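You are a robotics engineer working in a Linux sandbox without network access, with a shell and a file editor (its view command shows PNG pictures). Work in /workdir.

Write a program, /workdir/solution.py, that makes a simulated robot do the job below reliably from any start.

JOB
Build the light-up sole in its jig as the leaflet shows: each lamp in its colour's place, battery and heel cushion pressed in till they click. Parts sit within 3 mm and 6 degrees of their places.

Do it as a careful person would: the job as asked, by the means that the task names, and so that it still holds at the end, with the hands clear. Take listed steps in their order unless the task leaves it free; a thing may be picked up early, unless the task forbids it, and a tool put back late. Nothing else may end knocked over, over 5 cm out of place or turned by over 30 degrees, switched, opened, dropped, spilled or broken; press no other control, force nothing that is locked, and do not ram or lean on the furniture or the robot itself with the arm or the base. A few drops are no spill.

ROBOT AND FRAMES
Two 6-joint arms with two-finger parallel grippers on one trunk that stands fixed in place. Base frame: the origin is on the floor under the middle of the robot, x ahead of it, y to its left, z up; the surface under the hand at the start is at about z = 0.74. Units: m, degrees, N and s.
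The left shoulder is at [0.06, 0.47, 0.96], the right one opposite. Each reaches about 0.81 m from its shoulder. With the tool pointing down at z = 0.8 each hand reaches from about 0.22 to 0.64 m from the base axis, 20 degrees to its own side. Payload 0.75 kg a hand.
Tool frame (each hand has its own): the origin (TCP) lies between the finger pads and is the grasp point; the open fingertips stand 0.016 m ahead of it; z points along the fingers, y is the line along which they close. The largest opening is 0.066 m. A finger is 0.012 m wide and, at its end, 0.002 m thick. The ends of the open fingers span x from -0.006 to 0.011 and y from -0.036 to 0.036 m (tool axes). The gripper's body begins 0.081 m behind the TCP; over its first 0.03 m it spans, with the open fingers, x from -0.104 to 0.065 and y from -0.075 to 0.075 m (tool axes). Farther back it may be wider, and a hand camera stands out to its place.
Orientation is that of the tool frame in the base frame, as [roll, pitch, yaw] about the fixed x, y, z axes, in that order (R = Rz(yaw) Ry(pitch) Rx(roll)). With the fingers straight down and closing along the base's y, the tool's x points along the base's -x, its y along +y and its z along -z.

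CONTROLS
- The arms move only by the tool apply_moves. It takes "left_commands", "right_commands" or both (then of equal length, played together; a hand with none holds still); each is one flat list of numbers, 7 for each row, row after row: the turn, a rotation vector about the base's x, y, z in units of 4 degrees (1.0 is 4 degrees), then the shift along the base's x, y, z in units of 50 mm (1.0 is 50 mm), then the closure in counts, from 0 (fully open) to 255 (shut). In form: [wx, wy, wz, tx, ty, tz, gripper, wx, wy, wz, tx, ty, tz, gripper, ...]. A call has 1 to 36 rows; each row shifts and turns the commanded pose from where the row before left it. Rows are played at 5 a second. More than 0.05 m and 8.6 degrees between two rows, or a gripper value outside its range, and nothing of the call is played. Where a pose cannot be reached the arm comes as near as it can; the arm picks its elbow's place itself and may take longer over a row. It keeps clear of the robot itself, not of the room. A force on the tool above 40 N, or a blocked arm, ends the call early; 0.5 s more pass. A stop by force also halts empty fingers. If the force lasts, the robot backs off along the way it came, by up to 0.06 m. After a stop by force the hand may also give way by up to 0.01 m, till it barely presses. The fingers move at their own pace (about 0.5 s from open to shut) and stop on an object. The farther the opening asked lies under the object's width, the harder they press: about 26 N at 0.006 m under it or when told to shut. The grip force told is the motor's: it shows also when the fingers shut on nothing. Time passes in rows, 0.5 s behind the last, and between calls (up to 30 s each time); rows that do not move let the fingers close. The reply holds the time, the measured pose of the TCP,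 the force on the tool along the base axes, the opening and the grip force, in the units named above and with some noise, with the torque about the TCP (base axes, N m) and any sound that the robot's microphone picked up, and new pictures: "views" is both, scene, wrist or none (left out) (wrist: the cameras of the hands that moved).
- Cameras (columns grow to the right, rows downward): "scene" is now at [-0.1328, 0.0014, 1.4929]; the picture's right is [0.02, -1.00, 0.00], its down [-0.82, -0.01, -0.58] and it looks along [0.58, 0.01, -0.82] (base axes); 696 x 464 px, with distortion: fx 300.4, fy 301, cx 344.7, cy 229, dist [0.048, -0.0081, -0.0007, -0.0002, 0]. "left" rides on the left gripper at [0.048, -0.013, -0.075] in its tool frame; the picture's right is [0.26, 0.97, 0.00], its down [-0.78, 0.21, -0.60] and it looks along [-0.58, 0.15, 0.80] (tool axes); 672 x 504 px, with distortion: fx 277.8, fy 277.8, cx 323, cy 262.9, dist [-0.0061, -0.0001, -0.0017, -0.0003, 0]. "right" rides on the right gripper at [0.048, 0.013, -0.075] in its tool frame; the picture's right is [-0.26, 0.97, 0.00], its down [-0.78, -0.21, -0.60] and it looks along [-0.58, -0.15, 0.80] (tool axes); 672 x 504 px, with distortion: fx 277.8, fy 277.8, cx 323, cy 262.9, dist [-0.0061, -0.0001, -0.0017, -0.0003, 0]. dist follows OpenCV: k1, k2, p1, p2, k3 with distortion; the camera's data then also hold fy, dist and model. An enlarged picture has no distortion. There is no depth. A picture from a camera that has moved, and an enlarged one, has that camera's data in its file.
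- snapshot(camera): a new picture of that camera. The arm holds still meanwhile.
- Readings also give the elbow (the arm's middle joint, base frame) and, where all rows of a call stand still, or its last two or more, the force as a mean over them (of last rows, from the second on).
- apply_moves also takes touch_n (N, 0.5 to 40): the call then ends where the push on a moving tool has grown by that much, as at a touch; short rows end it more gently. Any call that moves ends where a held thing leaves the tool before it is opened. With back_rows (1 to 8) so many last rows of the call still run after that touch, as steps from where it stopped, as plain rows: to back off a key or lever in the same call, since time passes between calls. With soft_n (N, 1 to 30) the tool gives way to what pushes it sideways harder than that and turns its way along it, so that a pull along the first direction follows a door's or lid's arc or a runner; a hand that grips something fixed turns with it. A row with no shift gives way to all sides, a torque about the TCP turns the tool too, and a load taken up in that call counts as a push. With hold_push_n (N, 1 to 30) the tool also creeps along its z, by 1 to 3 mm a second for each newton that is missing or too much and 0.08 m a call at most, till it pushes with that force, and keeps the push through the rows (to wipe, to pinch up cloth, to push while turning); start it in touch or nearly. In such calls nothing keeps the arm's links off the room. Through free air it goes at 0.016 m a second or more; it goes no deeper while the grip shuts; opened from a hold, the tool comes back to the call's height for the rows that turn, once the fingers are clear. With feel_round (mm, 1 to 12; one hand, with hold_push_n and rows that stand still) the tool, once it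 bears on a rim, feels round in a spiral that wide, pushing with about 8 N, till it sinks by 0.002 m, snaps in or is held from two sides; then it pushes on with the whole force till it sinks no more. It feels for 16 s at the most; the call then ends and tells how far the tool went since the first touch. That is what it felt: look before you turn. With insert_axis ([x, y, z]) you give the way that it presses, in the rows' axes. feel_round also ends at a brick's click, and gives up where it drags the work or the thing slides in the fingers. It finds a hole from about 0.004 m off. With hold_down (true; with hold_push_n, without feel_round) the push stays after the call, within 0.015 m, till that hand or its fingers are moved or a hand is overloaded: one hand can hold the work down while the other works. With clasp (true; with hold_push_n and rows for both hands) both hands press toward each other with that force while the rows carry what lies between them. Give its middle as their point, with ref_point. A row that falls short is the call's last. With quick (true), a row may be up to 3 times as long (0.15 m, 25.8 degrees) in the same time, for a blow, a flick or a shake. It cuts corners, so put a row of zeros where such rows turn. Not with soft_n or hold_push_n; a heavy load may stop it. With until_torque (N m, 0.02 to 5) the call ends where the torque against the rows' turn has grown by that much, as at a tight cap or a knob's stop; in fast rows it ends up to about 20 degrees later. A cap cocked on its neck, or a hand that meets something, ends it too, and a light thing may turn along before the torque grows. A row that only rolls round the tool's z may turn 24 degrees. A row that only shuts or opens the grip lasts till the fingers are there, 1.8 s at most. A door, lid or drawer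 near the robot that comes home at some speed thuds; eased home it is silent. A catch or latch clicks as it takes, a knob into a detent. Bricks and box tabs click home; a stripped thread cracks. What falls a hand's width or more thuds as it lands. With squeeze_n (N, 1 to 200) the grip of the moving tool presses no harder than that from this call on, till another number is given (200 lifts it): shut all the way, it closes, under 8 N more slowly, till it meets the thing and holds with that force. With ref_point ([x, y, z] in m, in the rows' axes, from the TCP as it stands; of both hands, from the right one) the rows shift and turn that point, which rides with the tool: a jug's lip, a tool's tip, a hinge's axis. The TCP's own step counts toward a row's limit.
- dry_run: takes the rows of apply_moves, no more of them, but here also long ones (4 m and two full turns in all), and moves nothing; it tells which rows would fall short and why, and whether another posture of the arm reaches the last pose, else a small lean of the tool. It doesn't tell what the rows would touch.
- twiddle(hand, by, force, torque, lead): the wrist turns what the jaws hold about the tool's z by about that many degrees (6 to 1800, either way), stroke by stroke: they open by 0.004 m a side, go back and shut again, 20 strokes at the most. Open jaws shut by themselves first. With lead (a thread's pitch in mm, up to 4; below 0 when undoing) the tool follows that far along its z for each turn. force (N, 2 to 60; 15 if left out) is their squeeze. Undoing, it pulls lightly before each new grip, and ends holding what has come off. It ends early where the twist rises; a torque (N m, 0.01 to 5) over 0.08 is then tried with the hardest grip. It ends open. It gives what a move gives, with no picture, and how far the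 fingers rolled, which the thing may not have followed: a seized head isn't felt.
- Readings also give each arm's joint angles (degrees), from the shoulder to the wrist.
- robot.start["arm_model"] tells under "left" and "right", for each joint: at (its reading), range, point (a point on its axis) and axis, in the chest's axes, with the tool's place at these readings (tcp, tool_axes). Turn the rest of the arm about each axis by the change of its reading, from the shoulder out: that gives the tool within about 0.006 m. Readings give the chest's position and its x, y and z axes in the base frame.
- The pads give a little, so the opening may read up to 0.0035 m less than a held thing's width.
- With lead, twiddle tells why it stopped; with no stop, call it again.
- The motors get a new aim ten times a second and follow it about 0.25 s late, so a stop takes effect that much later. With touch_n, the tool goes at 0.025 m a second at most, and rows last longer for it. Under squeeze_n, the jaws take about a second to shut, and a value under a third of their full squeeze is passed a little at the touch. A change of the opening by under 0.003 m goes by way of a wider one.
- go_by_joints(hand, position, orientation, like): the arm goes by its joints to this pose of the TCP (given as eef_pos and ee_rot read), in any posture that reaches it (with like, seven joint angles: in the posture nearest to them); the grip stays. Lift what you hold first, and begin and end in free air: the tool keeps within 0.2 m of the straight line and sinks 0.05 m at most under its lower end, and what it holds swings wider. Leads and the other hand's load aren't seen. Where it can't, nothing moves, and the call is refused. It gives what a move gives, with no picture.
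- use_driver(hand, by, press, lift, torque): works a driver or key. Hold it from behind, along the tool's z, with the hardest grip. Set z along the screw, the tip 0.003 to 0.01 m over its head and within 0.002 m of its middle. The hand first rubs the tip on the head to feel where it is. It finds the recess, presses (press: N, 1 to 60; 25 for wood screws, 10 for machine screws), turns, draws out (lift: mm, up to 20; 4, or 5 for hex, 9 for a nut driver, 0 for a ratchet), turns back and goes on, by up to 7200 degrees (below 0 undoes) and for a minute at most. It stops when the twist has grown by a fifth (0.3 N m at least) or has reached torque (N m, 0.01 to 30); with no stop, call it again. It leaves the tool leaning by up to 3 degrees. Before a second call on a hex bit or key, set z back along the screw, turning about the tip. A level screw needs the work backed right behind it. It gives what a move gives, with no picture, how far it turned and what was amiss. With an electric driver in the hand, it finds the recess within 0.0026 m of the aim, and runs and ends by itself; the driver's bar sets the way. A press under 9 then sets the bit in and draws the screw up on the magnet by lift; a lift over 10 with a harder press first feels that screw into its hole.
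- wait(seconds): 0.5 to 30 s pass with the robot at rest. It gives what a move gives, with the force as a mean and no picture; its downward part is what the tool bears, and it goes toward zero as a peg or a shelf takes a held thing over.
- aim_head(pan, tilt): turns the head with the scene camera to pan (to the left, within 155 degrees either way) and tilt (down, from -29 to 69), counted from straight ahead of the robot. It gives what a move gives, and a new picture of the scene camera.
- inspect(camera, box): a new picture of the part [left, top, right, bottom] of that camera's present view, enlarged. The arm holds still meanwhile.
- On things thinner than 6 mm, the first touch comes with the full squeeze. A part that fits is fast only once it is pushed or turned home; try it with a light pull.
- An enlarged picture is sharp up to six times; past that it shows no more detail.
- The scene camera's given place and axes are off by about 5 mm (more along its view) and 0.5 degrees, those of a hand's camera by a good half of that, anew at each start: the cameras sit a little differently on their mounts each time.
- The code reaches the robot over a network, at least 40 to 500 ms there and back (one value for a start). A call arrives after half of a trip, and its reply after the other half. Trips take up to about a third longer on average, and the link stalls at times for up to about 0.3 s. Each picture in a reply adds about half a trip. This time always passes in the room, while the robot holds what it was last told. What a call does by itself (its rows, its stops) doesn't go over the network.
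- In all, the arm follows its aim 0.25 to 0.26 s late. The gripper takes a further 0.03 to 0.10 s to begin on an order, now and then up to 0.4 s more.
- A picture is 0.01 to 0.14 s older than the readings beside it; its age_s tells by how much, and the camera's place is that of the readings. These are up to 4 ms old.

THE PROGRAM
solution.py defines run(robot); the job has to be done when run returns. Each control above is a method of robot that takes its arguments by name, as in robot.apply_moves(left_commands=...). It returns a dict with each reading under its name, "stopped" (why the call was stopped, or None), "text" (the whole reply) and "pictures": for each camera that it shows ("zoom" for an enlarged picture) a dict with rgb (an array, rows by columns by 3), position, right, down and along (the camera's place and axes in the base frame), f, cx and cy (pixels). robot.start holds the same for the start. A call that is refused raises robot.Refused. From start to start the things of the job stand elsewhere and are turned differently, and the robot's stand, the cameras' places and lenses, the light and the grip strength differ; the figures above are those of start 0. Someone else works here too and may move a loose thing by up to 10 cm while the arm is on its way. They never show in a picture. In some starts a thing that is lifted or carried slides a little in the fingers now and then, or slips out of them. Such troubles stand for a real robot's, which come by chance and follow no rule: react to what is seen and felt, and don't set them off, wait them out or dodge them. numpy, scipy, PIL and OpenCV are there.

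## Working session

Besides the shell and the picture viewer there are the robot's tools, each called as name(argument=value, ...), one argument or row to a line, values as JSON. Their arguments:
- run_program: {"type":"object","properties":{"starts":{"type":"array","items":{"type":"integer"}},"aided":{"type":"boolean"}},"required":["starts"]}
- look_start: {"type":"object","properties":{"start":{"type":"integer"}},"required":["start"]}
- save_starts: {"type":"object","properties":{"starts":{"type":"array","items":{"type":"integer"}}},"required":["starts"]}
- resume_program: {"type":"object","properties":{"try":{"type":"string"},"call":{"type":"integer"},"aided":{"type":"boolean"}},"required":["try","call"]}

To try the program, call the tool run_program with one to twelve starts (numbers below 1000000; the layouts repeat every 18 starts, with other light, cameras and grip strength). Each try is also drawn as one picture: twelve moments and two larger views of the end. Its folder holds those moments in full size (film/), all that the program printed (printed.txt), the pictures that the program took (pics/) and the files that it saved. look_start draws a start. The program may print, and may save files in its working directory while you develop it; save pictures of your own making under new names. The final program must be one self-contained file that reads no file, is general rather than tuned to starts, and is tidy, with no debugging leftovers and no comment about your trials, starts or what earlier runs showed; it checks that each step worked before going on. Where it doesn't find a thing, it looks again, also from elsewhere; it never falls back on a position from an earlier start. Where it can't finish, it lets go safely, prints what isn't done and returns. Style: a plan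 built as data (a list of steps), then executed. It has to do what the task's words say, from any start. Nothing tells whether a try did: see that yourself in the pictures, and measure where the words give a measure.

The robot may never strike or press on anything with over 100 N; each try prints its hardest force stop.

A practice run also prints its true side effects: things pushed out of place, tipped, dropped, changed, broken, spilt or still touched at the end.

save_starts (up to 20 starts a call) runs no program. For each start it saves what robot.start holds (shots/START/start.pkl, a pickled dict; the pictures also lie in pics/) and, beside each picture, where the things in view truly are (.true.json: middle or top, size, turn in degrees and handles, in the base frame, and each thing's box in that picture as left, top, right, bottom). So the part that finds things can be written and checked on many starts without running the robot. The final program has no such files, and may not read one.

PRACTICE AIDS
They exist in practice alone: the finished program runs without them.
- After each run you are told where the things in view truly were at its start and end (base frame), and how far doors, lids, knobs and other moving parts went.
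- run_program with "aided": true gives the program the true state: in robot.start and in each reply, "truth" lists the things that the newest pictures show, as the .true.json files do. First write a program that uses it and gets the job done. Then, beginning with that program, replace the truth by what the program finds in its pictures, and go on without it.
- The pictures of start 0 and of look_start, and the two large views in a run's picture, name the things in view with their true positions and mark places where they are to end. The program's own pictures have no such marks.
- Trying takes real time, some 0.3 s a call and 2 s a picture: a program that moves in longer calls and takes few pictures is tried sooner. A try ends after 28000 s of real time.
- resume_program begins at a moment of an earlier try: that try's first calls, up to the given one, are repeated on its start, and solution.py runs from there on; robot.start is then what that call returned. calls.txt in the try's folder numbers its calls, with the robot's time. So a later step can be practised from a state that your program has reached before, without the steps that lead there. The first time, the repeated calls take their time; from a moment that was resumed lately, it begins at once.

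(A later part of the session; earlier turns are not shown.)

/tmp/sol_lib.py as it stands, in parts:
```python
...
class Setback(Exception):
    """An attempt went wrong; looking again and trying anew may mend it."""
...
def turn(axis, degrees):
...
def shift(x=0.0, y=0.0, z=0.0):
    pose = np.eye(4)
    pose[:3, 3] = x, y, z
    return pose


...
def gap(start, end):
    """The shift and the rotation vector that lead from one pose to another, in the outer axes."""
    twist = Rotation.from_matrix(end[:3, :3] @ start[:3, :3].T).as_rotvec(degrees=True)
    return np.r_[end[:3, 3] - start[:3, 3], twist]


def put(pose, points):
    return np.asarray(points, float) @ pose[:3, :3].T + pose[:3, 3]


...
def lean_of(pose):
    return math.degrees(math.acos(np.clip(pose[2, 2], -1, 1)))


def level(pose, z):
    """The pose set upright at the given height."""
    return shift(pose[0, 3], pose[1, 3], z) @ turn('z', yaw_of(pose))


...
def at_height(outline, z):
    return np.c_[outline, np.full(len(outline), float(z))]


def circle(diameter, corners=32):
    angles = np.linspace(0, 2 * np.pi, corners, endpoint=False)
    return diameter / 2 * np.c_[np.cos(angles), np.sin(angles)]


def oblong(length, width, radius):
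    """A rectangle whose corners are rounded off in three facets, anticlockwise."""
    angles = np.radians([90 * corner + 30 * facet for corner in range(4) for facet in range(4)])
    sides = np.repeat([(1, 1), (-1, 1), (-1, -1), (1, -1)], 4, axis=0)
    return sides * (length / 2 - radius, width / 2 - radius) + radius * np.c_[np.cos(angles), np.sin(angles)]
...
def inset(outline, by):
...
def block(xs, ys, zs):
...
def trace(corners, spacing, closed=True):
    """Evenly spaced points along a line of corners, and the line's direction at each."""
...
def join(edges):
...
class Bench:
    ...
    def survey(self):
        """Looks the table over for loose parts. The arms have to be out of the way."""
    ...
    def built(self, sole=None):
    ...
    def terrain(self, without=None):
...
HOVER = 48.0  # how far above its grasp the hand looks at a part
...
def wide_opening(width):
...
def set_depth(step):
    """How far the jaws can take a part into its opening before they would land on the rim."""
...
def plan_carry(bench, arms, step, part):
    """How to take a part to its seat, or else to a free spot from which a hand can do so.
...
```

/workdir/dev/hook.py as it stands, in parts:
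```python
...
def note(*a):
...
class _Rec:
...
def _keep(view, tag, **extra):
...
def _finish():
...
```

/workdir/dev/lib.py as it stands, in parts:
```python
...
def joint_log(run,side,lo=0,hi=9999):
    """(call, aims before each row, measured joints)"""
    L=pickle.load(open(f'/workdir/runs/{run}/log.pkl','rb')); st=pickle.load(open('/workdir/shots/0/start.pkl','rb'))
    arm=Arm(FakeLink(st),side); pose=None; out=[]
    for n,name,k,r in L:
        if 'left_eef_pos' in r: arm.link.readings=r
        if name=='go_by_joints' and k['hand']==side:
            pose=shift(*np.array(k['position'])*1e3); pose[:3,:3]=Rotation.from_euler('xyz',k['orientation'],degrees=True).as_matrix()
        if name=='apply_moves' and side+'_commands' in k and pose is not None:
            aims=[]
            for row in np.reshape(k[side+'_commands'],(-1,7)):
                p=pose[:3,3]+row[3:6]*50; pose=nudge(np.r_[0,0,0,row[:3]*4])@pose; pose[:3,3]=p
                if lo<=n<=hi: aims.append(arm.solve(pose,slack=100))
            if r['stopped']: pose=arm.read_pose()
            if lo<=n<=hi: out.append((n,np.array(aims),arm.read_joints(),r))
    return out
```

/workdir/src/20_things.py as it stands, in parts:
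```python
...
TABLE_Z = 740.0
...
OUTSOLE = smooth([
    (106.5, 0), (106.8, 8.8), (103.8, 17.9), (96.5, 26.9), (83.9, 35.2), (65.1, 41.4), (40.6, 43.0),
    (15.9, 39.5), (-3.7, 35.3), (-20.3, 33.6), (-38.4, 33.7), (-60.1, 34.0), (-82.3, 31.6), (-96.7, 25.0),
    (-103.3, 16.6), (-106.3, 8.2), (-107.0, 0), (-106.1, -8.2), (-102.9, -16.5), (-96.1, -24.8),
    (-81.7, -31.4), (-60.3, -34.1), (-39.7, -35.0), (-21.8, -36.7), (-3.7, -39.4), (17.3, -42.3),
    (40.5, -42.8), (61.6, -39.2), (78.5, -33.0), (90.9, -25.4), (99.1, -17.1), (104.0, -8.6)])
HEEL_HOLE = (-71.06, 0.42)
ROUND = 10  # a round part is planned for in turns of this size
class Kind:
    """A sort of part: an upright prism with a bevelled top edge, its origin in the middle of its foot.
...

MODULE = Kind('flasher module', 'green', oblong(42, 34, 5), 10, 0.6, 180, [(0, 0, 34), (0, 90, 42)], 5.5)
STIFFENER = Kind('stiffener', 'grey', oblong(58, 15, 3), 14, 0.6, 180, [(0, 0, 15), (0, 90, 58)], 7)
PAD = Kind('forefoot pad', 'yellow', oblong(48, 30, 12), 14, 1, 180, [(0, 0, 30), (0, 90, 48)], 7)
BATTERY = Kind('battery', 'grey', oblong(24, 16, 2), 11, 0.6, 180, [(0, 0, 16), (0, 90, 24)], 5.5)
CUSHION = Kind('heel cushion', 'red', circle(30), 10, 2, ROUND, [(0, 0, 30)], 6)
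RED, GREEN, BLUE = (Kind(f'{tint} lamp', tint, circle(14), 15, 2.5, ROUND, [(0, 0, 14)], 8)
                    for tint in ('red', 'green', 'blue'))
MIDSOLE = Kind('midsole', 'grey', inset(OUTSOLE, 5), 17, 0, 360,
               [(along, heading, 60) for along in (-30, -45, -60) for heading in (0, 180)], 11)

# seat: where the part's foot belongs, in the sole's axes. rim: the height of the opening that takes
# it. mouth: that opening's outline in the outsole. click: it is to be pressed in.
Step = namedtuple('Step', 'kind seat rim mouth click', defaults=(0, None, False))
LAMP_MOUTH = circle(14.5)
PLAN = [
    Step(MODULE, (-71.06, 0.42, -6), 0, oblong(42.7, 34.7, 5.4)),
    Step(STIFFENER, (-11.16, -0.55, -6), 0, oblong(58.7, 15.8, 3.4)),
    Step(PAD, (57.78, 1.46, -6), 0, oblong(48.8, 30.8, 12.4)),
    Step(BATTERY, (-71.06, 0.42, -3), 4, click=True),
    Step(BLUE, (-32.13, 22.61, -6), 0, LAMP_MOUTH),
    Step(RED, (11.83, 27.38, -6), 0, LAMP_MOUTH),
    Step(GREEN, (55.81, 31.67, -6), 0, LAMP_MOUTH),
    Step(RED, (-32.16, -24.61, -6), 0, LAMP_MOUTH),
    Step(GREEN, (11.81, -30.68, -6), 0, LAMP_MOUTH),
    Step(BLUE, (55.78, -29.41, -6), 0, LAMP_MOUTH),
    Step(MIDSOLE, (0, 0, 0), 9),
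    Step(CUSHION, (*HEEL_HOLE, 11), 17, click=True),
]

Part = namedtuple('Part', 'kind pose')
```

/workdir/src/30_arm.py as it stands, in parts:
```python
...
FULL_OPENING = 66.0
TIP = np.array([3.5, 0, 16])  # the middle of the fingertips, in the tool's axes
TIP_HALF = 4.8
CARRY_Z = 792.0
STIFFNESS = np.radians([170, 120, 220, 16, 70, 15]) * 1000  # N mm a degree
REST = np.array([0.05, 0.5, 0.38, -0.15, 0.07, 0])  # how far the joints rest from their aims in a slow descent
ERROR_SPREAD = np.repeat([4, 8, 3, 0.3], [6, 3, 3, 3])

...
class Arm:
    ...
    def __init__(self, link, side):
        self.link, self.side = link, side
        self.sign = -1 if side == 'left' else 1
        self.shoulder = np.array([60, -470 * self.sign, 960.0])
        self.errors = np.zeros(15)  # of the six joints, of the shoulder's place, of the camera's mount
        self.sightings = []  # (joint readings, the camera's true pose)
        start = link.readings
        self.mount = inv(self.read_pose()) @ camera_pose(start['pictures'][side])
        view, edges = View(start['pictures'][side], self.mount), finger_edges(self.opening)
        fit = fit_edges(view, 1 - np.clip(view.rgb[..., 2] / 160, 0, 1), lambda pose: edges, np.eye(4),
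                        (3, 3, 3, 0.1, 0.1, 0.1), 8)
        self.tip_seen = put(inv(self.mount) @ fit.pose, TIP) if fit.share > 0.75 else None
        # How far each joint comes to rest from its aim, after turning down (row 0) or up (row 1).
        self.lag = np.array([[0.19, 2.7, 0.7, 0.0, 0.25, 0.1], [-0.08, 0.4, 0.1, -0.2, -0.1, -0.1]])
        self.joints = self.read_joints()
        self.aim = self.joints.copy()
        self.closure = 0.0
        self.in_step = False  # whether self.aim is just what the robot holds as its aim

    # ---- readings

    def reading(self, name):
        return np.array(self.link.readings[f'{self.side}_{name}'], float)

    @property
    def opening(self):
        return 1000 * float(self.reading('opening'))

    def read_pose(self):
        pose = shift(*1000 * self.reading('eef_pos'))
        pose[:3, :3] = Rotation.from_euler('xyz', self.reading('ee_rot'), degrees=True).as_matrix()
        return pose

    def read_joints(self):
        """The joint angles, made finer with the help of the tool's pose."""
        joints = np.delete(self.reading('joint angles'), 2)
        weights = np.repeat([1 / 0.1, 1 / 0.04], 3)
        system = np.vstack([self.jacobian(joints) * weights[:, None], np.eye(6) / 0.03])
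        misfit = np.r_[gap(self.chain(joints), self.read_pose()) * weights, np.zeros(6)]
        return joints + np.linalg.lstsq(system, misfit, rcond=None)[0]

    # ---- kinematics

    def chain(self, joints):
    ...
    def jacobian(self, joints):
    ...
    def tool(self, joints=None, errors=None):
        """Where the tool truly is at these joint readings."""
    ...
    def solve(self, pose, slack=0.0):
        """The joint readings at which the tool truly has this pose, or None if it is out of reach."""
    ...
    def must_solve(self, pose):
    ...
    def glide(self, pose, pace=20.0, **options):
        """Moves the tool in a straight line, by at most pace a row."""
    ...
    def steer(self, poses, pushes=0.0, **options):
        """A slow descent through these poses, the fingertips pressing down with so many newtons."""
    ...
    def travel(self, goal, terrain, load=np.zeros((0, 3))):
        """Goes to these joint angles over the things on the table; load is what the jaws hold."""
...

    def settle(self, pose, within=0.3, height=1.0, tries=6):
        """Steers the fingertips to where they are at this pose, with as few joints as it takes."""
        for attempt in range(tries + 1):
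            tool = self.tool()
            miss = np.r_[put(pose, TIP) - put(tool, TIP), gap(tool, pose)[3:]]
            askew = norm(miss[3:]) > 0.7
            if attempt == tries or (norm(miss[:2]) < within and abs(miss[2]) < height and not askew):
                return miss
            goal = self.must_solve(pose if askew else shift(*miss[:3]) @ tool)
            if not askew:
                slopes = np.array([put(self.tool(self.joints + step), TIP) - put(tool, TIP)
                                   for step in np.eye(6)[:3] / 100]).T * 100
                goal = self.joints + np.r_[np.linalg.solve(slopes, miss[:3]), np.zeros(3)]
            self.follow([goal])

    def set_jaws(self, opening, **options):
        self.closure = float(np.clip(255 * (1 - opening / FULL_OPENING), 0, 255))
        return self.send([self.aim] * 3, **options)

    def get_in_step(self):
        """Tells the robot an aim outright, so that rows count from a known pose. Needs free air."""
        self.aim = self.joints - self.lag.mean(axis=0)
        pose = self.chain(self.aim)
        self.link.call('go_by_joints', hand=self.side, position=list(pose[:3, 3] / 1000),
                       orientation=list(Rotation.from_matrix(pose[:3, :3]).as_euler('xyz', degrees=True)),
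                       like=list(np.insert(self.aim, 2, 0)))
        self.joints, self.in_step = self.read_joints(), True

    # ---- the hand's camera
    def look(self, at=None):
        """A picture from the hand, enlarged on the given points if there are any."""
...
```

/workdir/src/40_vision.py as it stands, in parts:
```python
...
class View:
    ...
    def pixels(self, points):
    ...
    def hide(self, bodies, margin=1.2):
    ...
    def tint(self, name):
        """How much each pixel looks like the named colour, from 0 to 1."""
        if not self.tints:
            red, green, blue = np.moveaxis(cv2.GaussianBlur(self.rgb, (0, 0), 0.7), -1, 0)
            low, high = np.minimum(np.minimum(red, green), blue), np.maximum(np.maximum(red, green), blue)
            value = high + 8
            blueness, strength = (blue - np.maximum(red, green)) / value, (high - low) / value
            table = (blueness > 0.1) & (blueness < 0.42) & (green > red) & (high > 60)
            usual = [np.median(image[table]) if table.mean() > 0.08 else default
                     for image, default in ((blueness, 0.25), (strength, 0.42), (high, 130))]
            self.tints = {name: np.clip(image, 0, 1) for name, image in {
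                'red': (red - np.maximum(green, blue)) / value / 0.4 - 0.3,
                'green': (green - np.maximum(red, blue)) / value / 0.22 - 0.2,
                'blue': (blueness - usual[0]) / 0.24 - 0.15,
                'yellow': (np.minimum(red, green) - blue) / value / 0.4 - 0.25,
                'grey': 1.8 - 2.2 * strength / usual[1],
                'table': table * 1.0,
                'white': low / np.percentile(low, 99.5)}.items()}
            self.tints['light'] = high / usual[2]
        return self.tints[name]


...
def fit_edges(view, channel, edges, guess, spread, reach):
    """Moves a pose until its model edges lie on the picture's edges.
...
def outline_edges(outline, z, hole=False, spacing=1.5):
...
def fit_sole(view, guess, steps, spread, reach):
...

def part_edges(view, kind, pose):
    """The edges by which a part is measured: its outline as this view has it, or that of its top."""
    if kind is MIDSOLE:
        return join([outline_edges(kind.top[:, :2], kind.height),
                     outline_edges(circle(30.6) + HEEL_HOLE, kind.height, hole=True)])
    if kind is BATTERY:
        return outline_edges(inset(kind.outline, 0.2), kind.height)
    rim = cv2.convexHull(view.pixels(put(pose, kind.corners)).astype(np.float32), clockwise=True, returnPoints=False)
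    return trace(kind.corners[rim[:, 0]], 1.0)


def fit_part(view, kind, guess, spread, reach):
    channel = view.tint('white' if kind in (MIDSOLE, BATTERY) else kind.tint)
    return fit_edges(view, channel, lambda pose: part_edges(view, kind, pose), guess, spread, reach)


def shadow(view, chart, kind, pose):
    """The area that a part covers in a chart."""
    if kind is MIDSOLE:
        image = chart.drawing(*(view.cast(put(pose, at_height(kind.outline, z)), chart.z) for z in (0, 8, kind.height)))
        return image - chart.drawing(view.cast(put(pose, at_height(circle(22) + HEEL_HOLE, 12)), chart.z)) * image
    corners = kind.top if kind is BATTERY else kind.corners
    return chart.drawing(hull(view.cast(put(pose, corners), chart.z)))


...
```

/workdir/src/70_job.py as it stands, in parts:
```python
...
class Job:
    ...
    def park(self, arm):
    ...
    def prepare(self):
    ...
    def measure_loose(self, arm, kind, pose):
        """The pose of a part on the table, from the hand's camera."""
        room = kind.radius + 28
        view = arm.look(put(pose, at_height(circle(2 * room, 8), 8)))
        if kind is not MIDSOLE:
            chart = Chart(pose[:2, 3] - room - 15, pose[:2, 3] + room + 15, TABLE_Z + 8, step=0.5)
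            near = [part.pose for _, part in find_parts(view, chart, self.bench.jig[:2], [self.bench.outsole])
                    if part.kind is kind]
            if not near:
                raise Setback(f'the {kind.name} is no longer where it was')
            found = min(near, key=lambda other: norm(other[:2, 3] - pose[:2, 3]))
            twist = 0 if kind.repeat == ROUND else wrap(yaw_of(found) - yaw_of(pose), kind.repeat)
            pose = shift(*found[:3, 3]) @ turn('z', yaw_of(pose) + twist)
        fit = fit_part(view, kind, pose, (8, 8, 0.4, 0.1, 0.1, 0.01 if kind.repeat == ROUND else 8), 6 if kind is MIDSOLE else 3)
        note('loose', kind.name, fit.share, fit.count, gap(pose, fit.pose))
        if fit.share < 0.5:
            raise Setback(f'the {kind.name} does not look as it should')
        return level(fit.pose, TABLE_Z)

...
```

View /tmp/a.png

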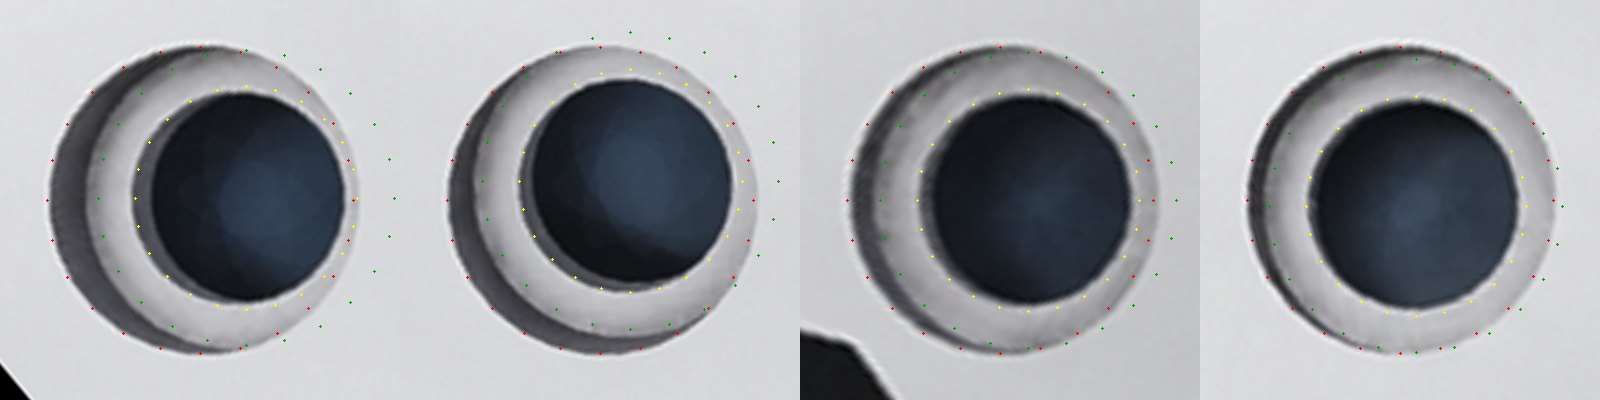

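```bash
cd /workdir; cp -r src /tmp/src_bak1; python3 - <<'E'
s=open('src/20_things.py').read()
a=s.index("MODULE = Kind("); 
s=s[:a]+'''MODULE = Kind('flasher module', 'green', oblong(42, 34, 5), 10, 0.6, 180, [(0, 0, 34), (0, 90, 42)], 5.5)
STIFFENER = Kind('stiffener', 'grey', oblong(58, 15, 3), 14, 0.6, 180, [(0, 0, 15), (0, 90, 58)], 8)
PAD = Kind('forefoot pad', 'yellow', oblong(48, 30, 12), 14, 1, 180, [(0, 0, 30), (0, 90, 48)], 8)
BATTERY = Kind('battery', 'grey', oblong(24, 16, 2), 11, 0.6, 180, [(0, 0, 16), (0, 90, 24)], 6)
CUSHION = Kind('heel cushion', 'red', circle(30), 10, 2, ROUND, [(0, 0, 30)], 6)
LAMPS = RED, GREEN, BLUE = [Kind(f'{tint} lamp', tint, circle(14), 15, 2.5, ROUND, [(0, 0, 14)], 9.5)
                            for tint in ('red', 'green', 'blue')]
MIDSOLE = Kind('midsole', 'grey', inset(OUTSOLE, 4.9), 17, 0, 360,
               [(along, heading, 58.5) for along in (-48, -58) for heading in (0, 180)], 12)

# seat: where the part's foot belongs, in the sole's axes. rim: the height at which it begins to go in.
# mouth: the outline of its pocket in the outsole. base: the part that takes it, if it is not the
# outsole; it is then to be pressed in till it clicks.
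Step = namedtuple('Step', 'kind seat rim mouth base', defaults=(0, None, None))
LAMP_MOUTH = circle(14.5)
PLAN = [
    Step(MODULE, (*HEEL_HOLE, -6), 0, oblong(42.7, 34.7, 5.4)),
    Step(STIFFENER, (-11.16, -0.55, -6), 0, oblong(58.7, 15.8, 3.4)),
    Step(PAD, (57.78, 1.46, -6), 0, oblong(48.8, 30.8, 12.4)),
    Step(BATTERY, (*HEEL_HOLE, -3), 4, base=MODULE),
    Step(BLUE, (-32.13, 22.61, -6), 0, LAMP_MOUTH),
    Step(RED, (11.83, 27.38, -6), 0, LAMP_MOUTH),
    Step(GREEN, (55.81, 31.67, -6), 0, LAMP_MOUTH),
    Step(RED, (-32.16, -24.61, -6), 0, LAMP_MOUTH),
    Step(GREEN, (11.81, -30.68, -6), 0, LAMP_MOUTH),
    Step(BLUE, (55.78, -29.41, -6), 0, LAMP_MOUTH),
    Step(MIDSOLE, (0, 0, 0), 9),
    Step(CUSHION, (*HEEL_HOLE, 12.7), 17, base=MIDSOLE),
]

Part = namedtuple('Part', 'kind pose')
'''
open('src/20_things.py','w').write(s)

s=open('src/30_arm.py').read()
s=s.replace("""REST = np.array([0.05, 0.5, 0.38, -0.15, 0.07, 0])  # how far the joints rest from their aims in a slow descent
""","""# How far the joints come to rest from their aims: after turning down, after turning up, in a slow descent.
LAG = np.array([[0.19, 2.7, 0.65, 0.1, 0.2, 0.1], [-0.08, 0.4, 0.15, -0.1, -0.05, -0.1]])
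REST = np.array([0.05, 0.5, 0.38, 0, 0.07, 0])
""")
s=s.replace("""        # How far each joint comes to rest from its aim, after turning down (row 0) or up (row 1).
        self.lag = np.array([[0.19, 2.7, 0.7, 0.0, 0.25, 0.1], [-0.08, 0.4, 0.1, -0.2, -0.1, -0.1]])
        self.joints = self.read_joints()
        self.aim""","""        self.read = None, None  # the newest readings, and the joint angles worked out from them
        self.aim""")
s=s.replace("self.lag","LAG")
s=s.replace('''    def read_joints(self):
        """The joint angles, made finer with the help of the tool's pose."""
        joints = np.delete(self.reading('joint angles'), 2)
        weights = np.repeat([1 / 0.1, 1 / 0.04], 3)
        system = np.vstack([self.jacobian(joints) * weights[:, None], np.eye(6) / 0.03])
        misfit = np.r_[gap(self.chain(joints), self.read_pose()) * weights, np.zeros(6)]
        return joints + np.linalg.lstsq(system, misfit, rcond=None)[0]
''','''    @property
    def joints(self):
        """The joint angles, made finer with the help of the tool's pose."""
        if self.read[0] is not self.link.readings:
            joints = np.delete(self.reading('joint angles'), 2)
            weights = np.repeat([1 / 0.1, 1 / 0.04], 3)
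            system = np.vstack([self.jacobian(joints) * weights[:, None], np.eye(6) / 0.03])
            misfit = np.r_[gap(self.chain(joints), self.read_pose()) * weights, np.zeros(6)]
            self.read = self.link.readings, joints + np.linalg.lstsq(system, misfit, rcond=None)[0]
        return self.read[1]
''')
s=s.replace("            self.joints = self.read_joints()\n","").replace("        self.joints = self.read_joints()\n","")
s=s.replace("        self.joints, self.in_step = self.read_joints(), True\n","        self.in_step = True\n")
a=s.index("    def settle("); b=s.index("    def set_jaws")
s=s[:a]+s[b:]
s+='''

class Descent:
    """Lowers something that rides with the tool towards a pose, and learns from each step how to aim."""

    def __init__(self, arm, rider, goal):
        self.arm, self.rider, self.goal = arm, rider, goal
        self.trim = np.zeros(6)
        lever = goal[:3, 3] - arm.shoulder
        self.arc = -lever[:2] * lever[2] / (lever[:2] @ lever[:2])  # how the shoulder's give carries it sideways

    def miss(self):
        return gap(self.goal, self.arm.tool() @ self.rider)

    def tool_at(self, offset):
        pose = turn('z', self.trim[5]) @ self.goal
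        pose[:3, 3] = self.goal[:3, 3] + self.trim[:3] + offset
        return pose @ inv(self.rider)

    def rise(self, height, pace=20.0):
        self.arm.glide(self.tool_at((0, 0, height)), pace)

    def sink(self, height, pace=2.0):
        """Goes down through free air to this height over the goal."""
        start = self.miss()[2]
        heights = np.linspace(start, height, int(abs(start - height) / pace) + 2)[1:]
        self.arm.steer([self.tool_at((0, 0, z)) for z in heights])
        miss = self.miss()
        astray = np.r_[miss[:2] - self.arc * (miss[2] - height), (miss[2] - height) / 2, 0, 0, miss[5]]
        self.trim = np.clip(self.trim - 0.5 * astray, -4, 4)
        note('    sink', height, miss, self.arm.joints - self.arm.aim)
        return miss

    def bear(self, offsets, pushes):
        """Goes through these offsets from the goal while pressing down lightly."""
        reply = self.arm.steer([self.tool_at(offset) for offset in offsets], pushes)
        note('    bear', np.max(pushes), self.miss(), self.arm.reading('force'), reply.get('sound', ''))
        return self.miss()
'''
open('src/30_arm.py','w').write(s)

s=open('src/40_vision.py').read()
s=s.replace("""            self.tints['light'] = high / usual[2]
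""","""            self.tints['light'] = high / usual[2]
            self.tints['dark'] = np.minimum(self.tints['grey'], np.clip(2.6 - 3.2 * self.tints['white'], 0, 1))
""")
a=s.index("def part_edges"); b=s.index("def shadow")
s=s[:a]+'''def part_edges(view, kind, pose):
    """The edges by which a part is measured: its outline as this view has it, or that of its top."""
    if kind is MIDSOLE:
        return join([outline_edges(kind.outline, kind.height),
                     outline_edges(circle(30.8) + HEEL_HOLE, kind.height, hole=True)])
    if kind is BATTERY:
        return outline_edges(inset(kind.outline, 0.2), kind.height, spacing=1.0)
    rim = cv2.convexHull(view.pixels(put(pose, kind.corners)).astype(np.float32), clockwise=True, returnPoints=False)
    points, directions = trace(kind.corners[rim[:, 0]], 1.0)
    if kind not in LAMPS:
        return points, directions
    dome = points[:, 2] > 12  # a lamp's side mirrors what is round it
    return join([(points[dome], directions[dome]), outline_edges(circle(4.6), kind.height, hole=True, spacing=0.8)])


def fit_part(view, kind, guess, spread, reach):
    channel = view.tint({MIDSOLE: 'white', BATTERY: 'white', STIFFENER: 'dark'}.get(kind, kind.tint))
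    spread = (*spread[:5], 0.01 if kind.repeat == ROUND else spread[5])
    return fit_edges(view, channel, lambda pose: part_edges(view, kind, pose), guess, spread, reach)


'''+s[b:]
open('src/40_vision.py','w').write(s)

s=open('src/70_job.py').read()
a=s.index("        fit = fit_part(view, kind, pose, (8, 8")
s=s[:a]+'''        fit = fit_part(view, kind, pose, (8, 8, 1, 0.3, 0.3, 8), 6 if kind is MIDSOLE else 3)
        note('loose', kind.name, fit.share, fit.count, gap(pose, fit.pose))
        if fit.share < 0.45:
            raise Setback(f'the {kind.name} does not look as it should')
        return level(fit.pose, TABLE_Z)

    def pick(self, part, carry):
        """Takes a part off the table. Returns its pose in the tool's axes."""
        kind, (arm, hold, width) = part.kind, carry.grasp
        arm.closure = 255 * (1 - wide_opening(width) / FULL_OPENING)
        arm.travel(arm.must_solve(shift(z=HOVER) @ carry.start @ hold), self.bench.terrain(without=part))
        pose = self.measure_loose(arm, kind, carry.start)
        descent, play = Descent(arm, inv(hold), pose), (wide_opening(width) - width) / 2
        for _ in range(5):
            descent.rise(kind.depth + 9)
            if not any(norm(descent.sink(kind.depth + over)[:2]) < play / 3 for over in (5, 4, 3.5, 3)):
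                continue
            for height in (3, 1, 0, -0.5, -1):
                miss = descent.sink(height)
                if miss[2] < 0.9:
                    break
            if -1.6 < miss[2] < 0.9 and norm(miss[:2]) < 2.2:
                break
        else:
            raise Setback(f'the fingers do not get round the {kind.name}')
        arm.set_jaws(0)
        note('grip', kind.name, width, arm.opening, arm.reading('grasp_force'))
        if abs(arm.opening - width + 1) > 4:
            raise Setback(f'the jaws missed the {kind.name}')
        held = inv(arm.tool()) @ pose
        held[1, 3] = inv(hold)[1, 3]
        view = arm.look(put(pose, at_height(circle(2 * kind.radius + 50, 8), 8)))
        fit = fit_part(view, kind, arm.tool() @ held, (2, 2, 0.2, 0.2, 0.2, 3), 2.5)
        note('held', fit.share, fit.count, gap(arm.tool() @ held, fit.pose))
        held = inv(arm.tool()) @ fit.pose
        arm.glide(shift(z=CARRY_Z - TABLE_Z + 2) @ arm.tool())
        return held

    def lay_down(self, grasp, kind, held, pose):
        arm = grasp.arm
        descent = Descent(arm, held, pose)
        descent.rise(12)
        descent.sink(4)
        descent.bear([(0, 0, z) for z in (2, 0, -1, -1)], (0, 0, 0.5, 1.5))
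        arm.set_jaws(wide_opening(grasp.width))
        arm.glide(shift(z=HOVER) @ arm.tool())

    def sight(self, arm, step, held):
        """Measures the held part and, in the same picture, what it is to go into.

        Returns the part's pose in the tool's axes, and the pose of its seat.
        """
        bench, kind = self.bench, step.kind
        seat = bench.seat(step)
        view = arm.look(put(seat, at_height(circle(max(130, 2.4 * kind.radius), 8), 8)))
        _keep(view, 'hover', held=held, tool=arm.tool(), kind=kind.name, sole=bench.sole, done=len(bench.done))
        fit = fit_part(view, kind, arm.tool() @ held, (2, 2, 0.2, 0.5, 0.5, 3), 2)
        note('inhand', fit.share, fit.count, gap(arm.tool() @ held, fit.pose))
        held = inv(arm.tool()) @ fit.pose
        view.hide([put(fit.pose, kind.corners)])
        if step.base:
            base = next(other for other in PLAN if other.kind is step.base)
            fit = fit_part(view, base.kind, bench.seat(base), (3, 3, 0.7, 0.3, 0.3, 2), 2.5)
            sole = fit.pose @ inv(shift(*base.seat))
        else:
            view.hide(bench.built())
            fit = fit_sole(view, bench.sole, PLAN[len(bench.done):], (3, 3, 1.5, 0.5, 0.5, 2), 3)
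            sole = fit.pose
        note('base', fit.share, fit.count, gap(seat, bench.seat(step, sole)))
        return held, sole

    def set_in(self, step, carry, held):
        """Finds the opening with the held part, and lets go of it there."""
        arm, kind = carry.grasp.arm, step.kind
        mouth = inv(self.bench.sole) @ carry.end @ shift(z=set_depth(step))
        clear = put(inv(held), TIP - (TIP_HALF, 0, 0))[2]
        depth = step.rim - step.seat[2] if kind is MIDSOLE else min(step.rim - step.seat[2], clear)
        aside = shift(x={MIDSOLE: -75, CUSHION: -42}.get(kind, 0))
        for _ in range(3):
            arm.glide(shift(z=11) @ aside @ self.bench.sole @ mouth @ inv(held))
            held, sole = self.sight(arm, step, held)
            descent = Descent(arm, held, sole @ mouth)
            if aside[0, 3]:
                descent.rise(10)
            for height in (6, 4, 3, 2.5):
                descent.sink(height)
            miss = descent.bear([(0, 0, z) for z in (1.5, 0.5, -0.5, -1, -1, -1)], (0, 0, 0, 0.5, 1, 1.5))
            for radius in (0.8, 1, 1.2, 1.5, 1.8, 2.2):
                if miss[2] < 1 - depth:
                    break
                descent.trim[[0, 1, 5]] -= 0.5 * miss[[0, 1, 5]]
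                miss = descent.bear(list(at_height(circle(2 * radius, 6), -1)) + [(0, 0, -1)], 1.5)
            note('SET', kind.name, depth, miss)
            if miss[2] < 1 - depth:
                break
        arm.set_jaws(carry.grasp.width + 5)
        arm.glide(shift(z=30) @ arm.tool())
        return sole @ mouth @ shift(z=step.seat[2] - step.rim)

    def press(self, step, grasp, seat):
        arm = grasp.arm
        arm.set_jaws(0)
        descent = Descent(arm, inv(shift(z=step.kind.depth) @ grasp.hold), seat)
        descent.rise(14)
        for height in (9, 7):
            descent.sink(height)
        descent.bear([(0, 0, z) for z in (5, 3, 1, 0)], 0)
        for push in (3, 6, 10, 14, 18, 22, 26):
            descent.bear([(0, 0, 0)] * 2, (push - 2, push))
            text = self.link.readings['text']
            if 'click' in text:
                note('CLICK', push, [k for k in self.link.readings], text[-300:])
                break
        descent.rise(30)

    def do(self, step):
        bench = self.bench
        bench.survey()
        plans = [(plan_carry(bench, self.arms, step, part), part) for part in bench.loose if part.kind is step.kind]
        plans = [(carry.cost + 5 * (not final), carry, final, part) for (carry, final), part in plans if carry]
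        if not plans:
            raise Setback(f'no {step.kind.name} is within reach')
        _, carry, final, part = min(plans, key=lambda plan: plan[0])
        arm, hold, width = carry.grasp
        note('PLAN', step.kind.name, arm.side, final, carry.cost, width, 'tilt', 180 - lean_of(hold), arm.solve(carry.start @ hold), arm.solve(carry.end @ hold))
        try:
            held = self.pick(part, carry)
            arm.travel(arm.must_solve(shift(z=CARRY_Z + 1 - carry.end[2, 3]) @ carry.end @ hold),
                       bench.terrain(without=part), put(held, step.kind.corners))
            if not final:
                self.lay_down(carry.grasp, step.kind, held, carry.end)
                return False
            seat = self.set_in(step, carry, held)
            if step.base:
                self.press(step, carry.grasp, seat)
            _keep(arm.look(put(seat, at_height(circle(max(130, 2.4 * step.kind.radius), 8), 8))), 'after', seat=seat, kind=step.kind.name, done=len(bench.done))
            bench.done.append(step)
            return True
        finally:
            arm.glide(shift(z=max(0, 810 - arm.tool()[2, 3])) @ arm.tool())
            self.park(arm)
            _keep(bench.look(put(bench.sole, block((-125, 125), (-60, 60), [0]))), 'check', sole=bench.sole, done=len(bench.done))
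'''
open('src/70_job.py','w').write(s)
E
sed -i 's/arm.read_joints()/arm.joints/' dev/lib.py
cat > dev/x7.py <<'E'
def run(robot):
    try: _run(_Rec(robot))
    except Exception: _tb.print_exc()
    _finish()
def _run(robot):
    job = Job(robot); job.prepare()
    for step in PLAN:
        for attempt in range(4):
            try:
                if job.do(step): break
            except Setback as e: note('SETBACK', e)
        else: return
E
python3 dev/build.py dev/hook.py dev/x7.py
```

```text
1253 lines
```

run_program(
  starts=[3],
)

```text
start 3: the program ran to its end; ended at 400 s after 234 calls; force stops 1, the hardest at 45 N; side effects: none; picture: runs/018_start3/film.png
truly, at the start (base frame, m): flasher module middle [0.421, 0.102, 0.745], turned 93.0 degrees; sole stiffener middle [0.321, 0.323, 0.747], turned 24.0 degrees; forefoot pad middle [0.474, 0.218, 0.747], turned -115.0 degrees; lamp capsule middle [0.356, -0.269, 0.747], turned -108.0 degrees; lamp capsule middle [0.447, -0.206, 0.747], turned -166.0 degrees; lamp capsule middle [0.337, -0.081, 0.747], turned -168.0 degrees; lamp capsule middle [0.478, -0.171, 0.747], turned -153.0 degrees; lamp capsule middle [0.366, -0.232, 0.747], turned -45.0 degrees; midsole middle [0.582, -0.268, 0.748], turned -107.0 degrees; flasher battery middle [0.388, 0.339, 0.745], turned -71.0 degrees; heel cushion middle [0.636, 0.217, 0.745], turned -136.0 degrees; outsole middle [0.555, 0.03, 0.755], turned -90.0 degrees
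truly, at the end (base frame, m): flasher module middle [0.556, 0.101, 0.761], turned 90.0 degrees; sole stiffener middle [0.554, 0.041, 0.763], turned 90.0 degrees; forefoot pad middle [0.556, -0.028, 0.763], turned -90.0 degrees; lamp capsule middle [0.356, -0.269, 0.747], turned -108.0 degrees; lamp capsule middle [0.447, -0.206, 0.747], turned -166.0 degrees; lamp capsule middle [0.337, -0.081, 0.747], turned -168.0 degrees; lamp capsule middle [0.478, -0.171, 0.747], turned -153.0 degrees; lamp capsule middle [0.366, -0.232, 0.747], turned -45.0 degrees; midsole middle [0.582, -0.268, 0.748], turned -107.0 degrees; flasher battery middle [0.556, 0.101, 0.766], turned -91.0 degrees; heel cushion middle [0.636, 0.217, 0.745], turned -136.0 degrees
2.3  6.6] 
[196]     bear 1.5 [ 0.51 -0.32 -3.77  0.35 -0.21  0.24] [-9.4  6.5  6.4] 
[197]     bear 1.5 [ 0.44 -0.37 -3.75  0.29 -0.23  0.22] [-7.5  4.1  5.3] 
[198]     bear 1.5 [-0.03  0.03 -3.68  0.23 -0.26  0.1 ] [0.1 0.7 5.1] 
[199]     bear 1.5 [-0.22  0.25 -3.61  0.47 -0.24 -0.09] [ 5.6 -2.5  5.3] 
[199] SET battery 5.11 [-0.22  0.25 -3.61  0.47 -0.24 -0.09]
[201] inhand 1.0 34 [ 0.02 -0.   -0.02 -0.02 -0.01  0.15]
[201] base 0.97 77 [-1.06  0.69 -1.38  0.04 -0.01 -0.24]
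[202]     sink 6 [ 0.06  0.74  5.44  0.05 -0.24 -0.06] [ 0.08  0.32  0.84 -0.05 -0.34 -0.25]
[203]     sink 4 [-0.28  0.48  4.47  0.01 -0.12 -0.02] [-0.11  0.25  0.81  0.02 -0.16 -0.21]
[204]     sink 3 [-0.44  0.78  2.18  0.05 -0.02 -0.02] [-0.15  0.3   0.93  0.06 -0.19 -0.3 ]
[205]     sink 2.5 [-0.    0.53  2.07 -0.03 -0.12  0.06] [-0.18  0.22  1.08  0.12 -0.38 -0.36]
[206]     bear 1.5 [-0.19  0.73 -3.04  0.24 -0.33 -0.31] [ 2.4 -1.3  5.5] 
[207]     bear 1.5 [-0.27  0.7  -3.18  0.23 -0.29 -0.39] [-4.2  3.6  7.7] 
[208]     bear 1.5 [ 0.3   0.39 -3.59  0.16 -0.26  0.3 ] [10.5 -5.2  7.6] 
[209]     bear 1.5 [ 0.42  0.18 -3.53  0.15 -0.29  0.4 ] [-6.3  3.7  6.4] 
[210]     bear 1.5 [ 0.02  0.04 -3.28  0.28 -0.18 -0.21] [-8.3  5.3  6.6] 
[211]     bear 1.5 [ 0.33 -0.16 -3.4   0.25 -0.22  0.06] [-7.2  4.7  7.3] 
[212]     bear 1.5 [ 0.46 -0.32 -3.3   0.39 -0.29  0.06] [-6.4  3.5  6.6] 
[212] SET battery 5.11 [ 0.46 -0.32 -3.3   0.39 -0.29  0.06]
[217]     sink 9 [-1.24  1.05  7.2   0.13 -0.   -0.17] [-0.02  0.35  1.01 -0.   -0.25 -0.33]
[218]     sink 7 [-1.74  1.49  4.65  0.24  0.19 -0.15] [-0.05  0.36  1.16 -0.   -0.16 -0.4 ]
[219]     bear 0 [-0.77  0.5   2.72  0.12  0.11 -0.1 ] [-17.1  10.7   7.3] 
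[220]     bear 3 [ 0.99 -0.    2.31  0.08 -0.32 -0.1 ] [-15.4   7.   11.3] 
[221]     bear 6 [ 1.28  0.06  1.79  0.22 -0.56 -0.27] [ 0.1 -1.3 17.5] 
[222]     bear 10 [ 1.7   0.38  1.53  0.5  -0.78 -0.33] [-6.7  1.5 26. ] 
[223]     bear 14 [ 1.7   0.64  1.4   0.81 -1.01 -0.59] [ 4.  -4.8 31.3] 
[224] STOP stopped in row 2 (left hand): the force on the tool passed its limit at 45 N (the readings are from after the stop); the commanded pose is now the measured one []
[228] SETBACK the left arm was stopped: stopped in row 2 (left hand): the force on the tool passed its limit at 45 N (the readings are from after the stop); the commanded pose is now the measured one
[230] SETBACK no battery is within reach
[232] SETBACK no battery is within reach
[234] SETBACK no battery is within reach
```

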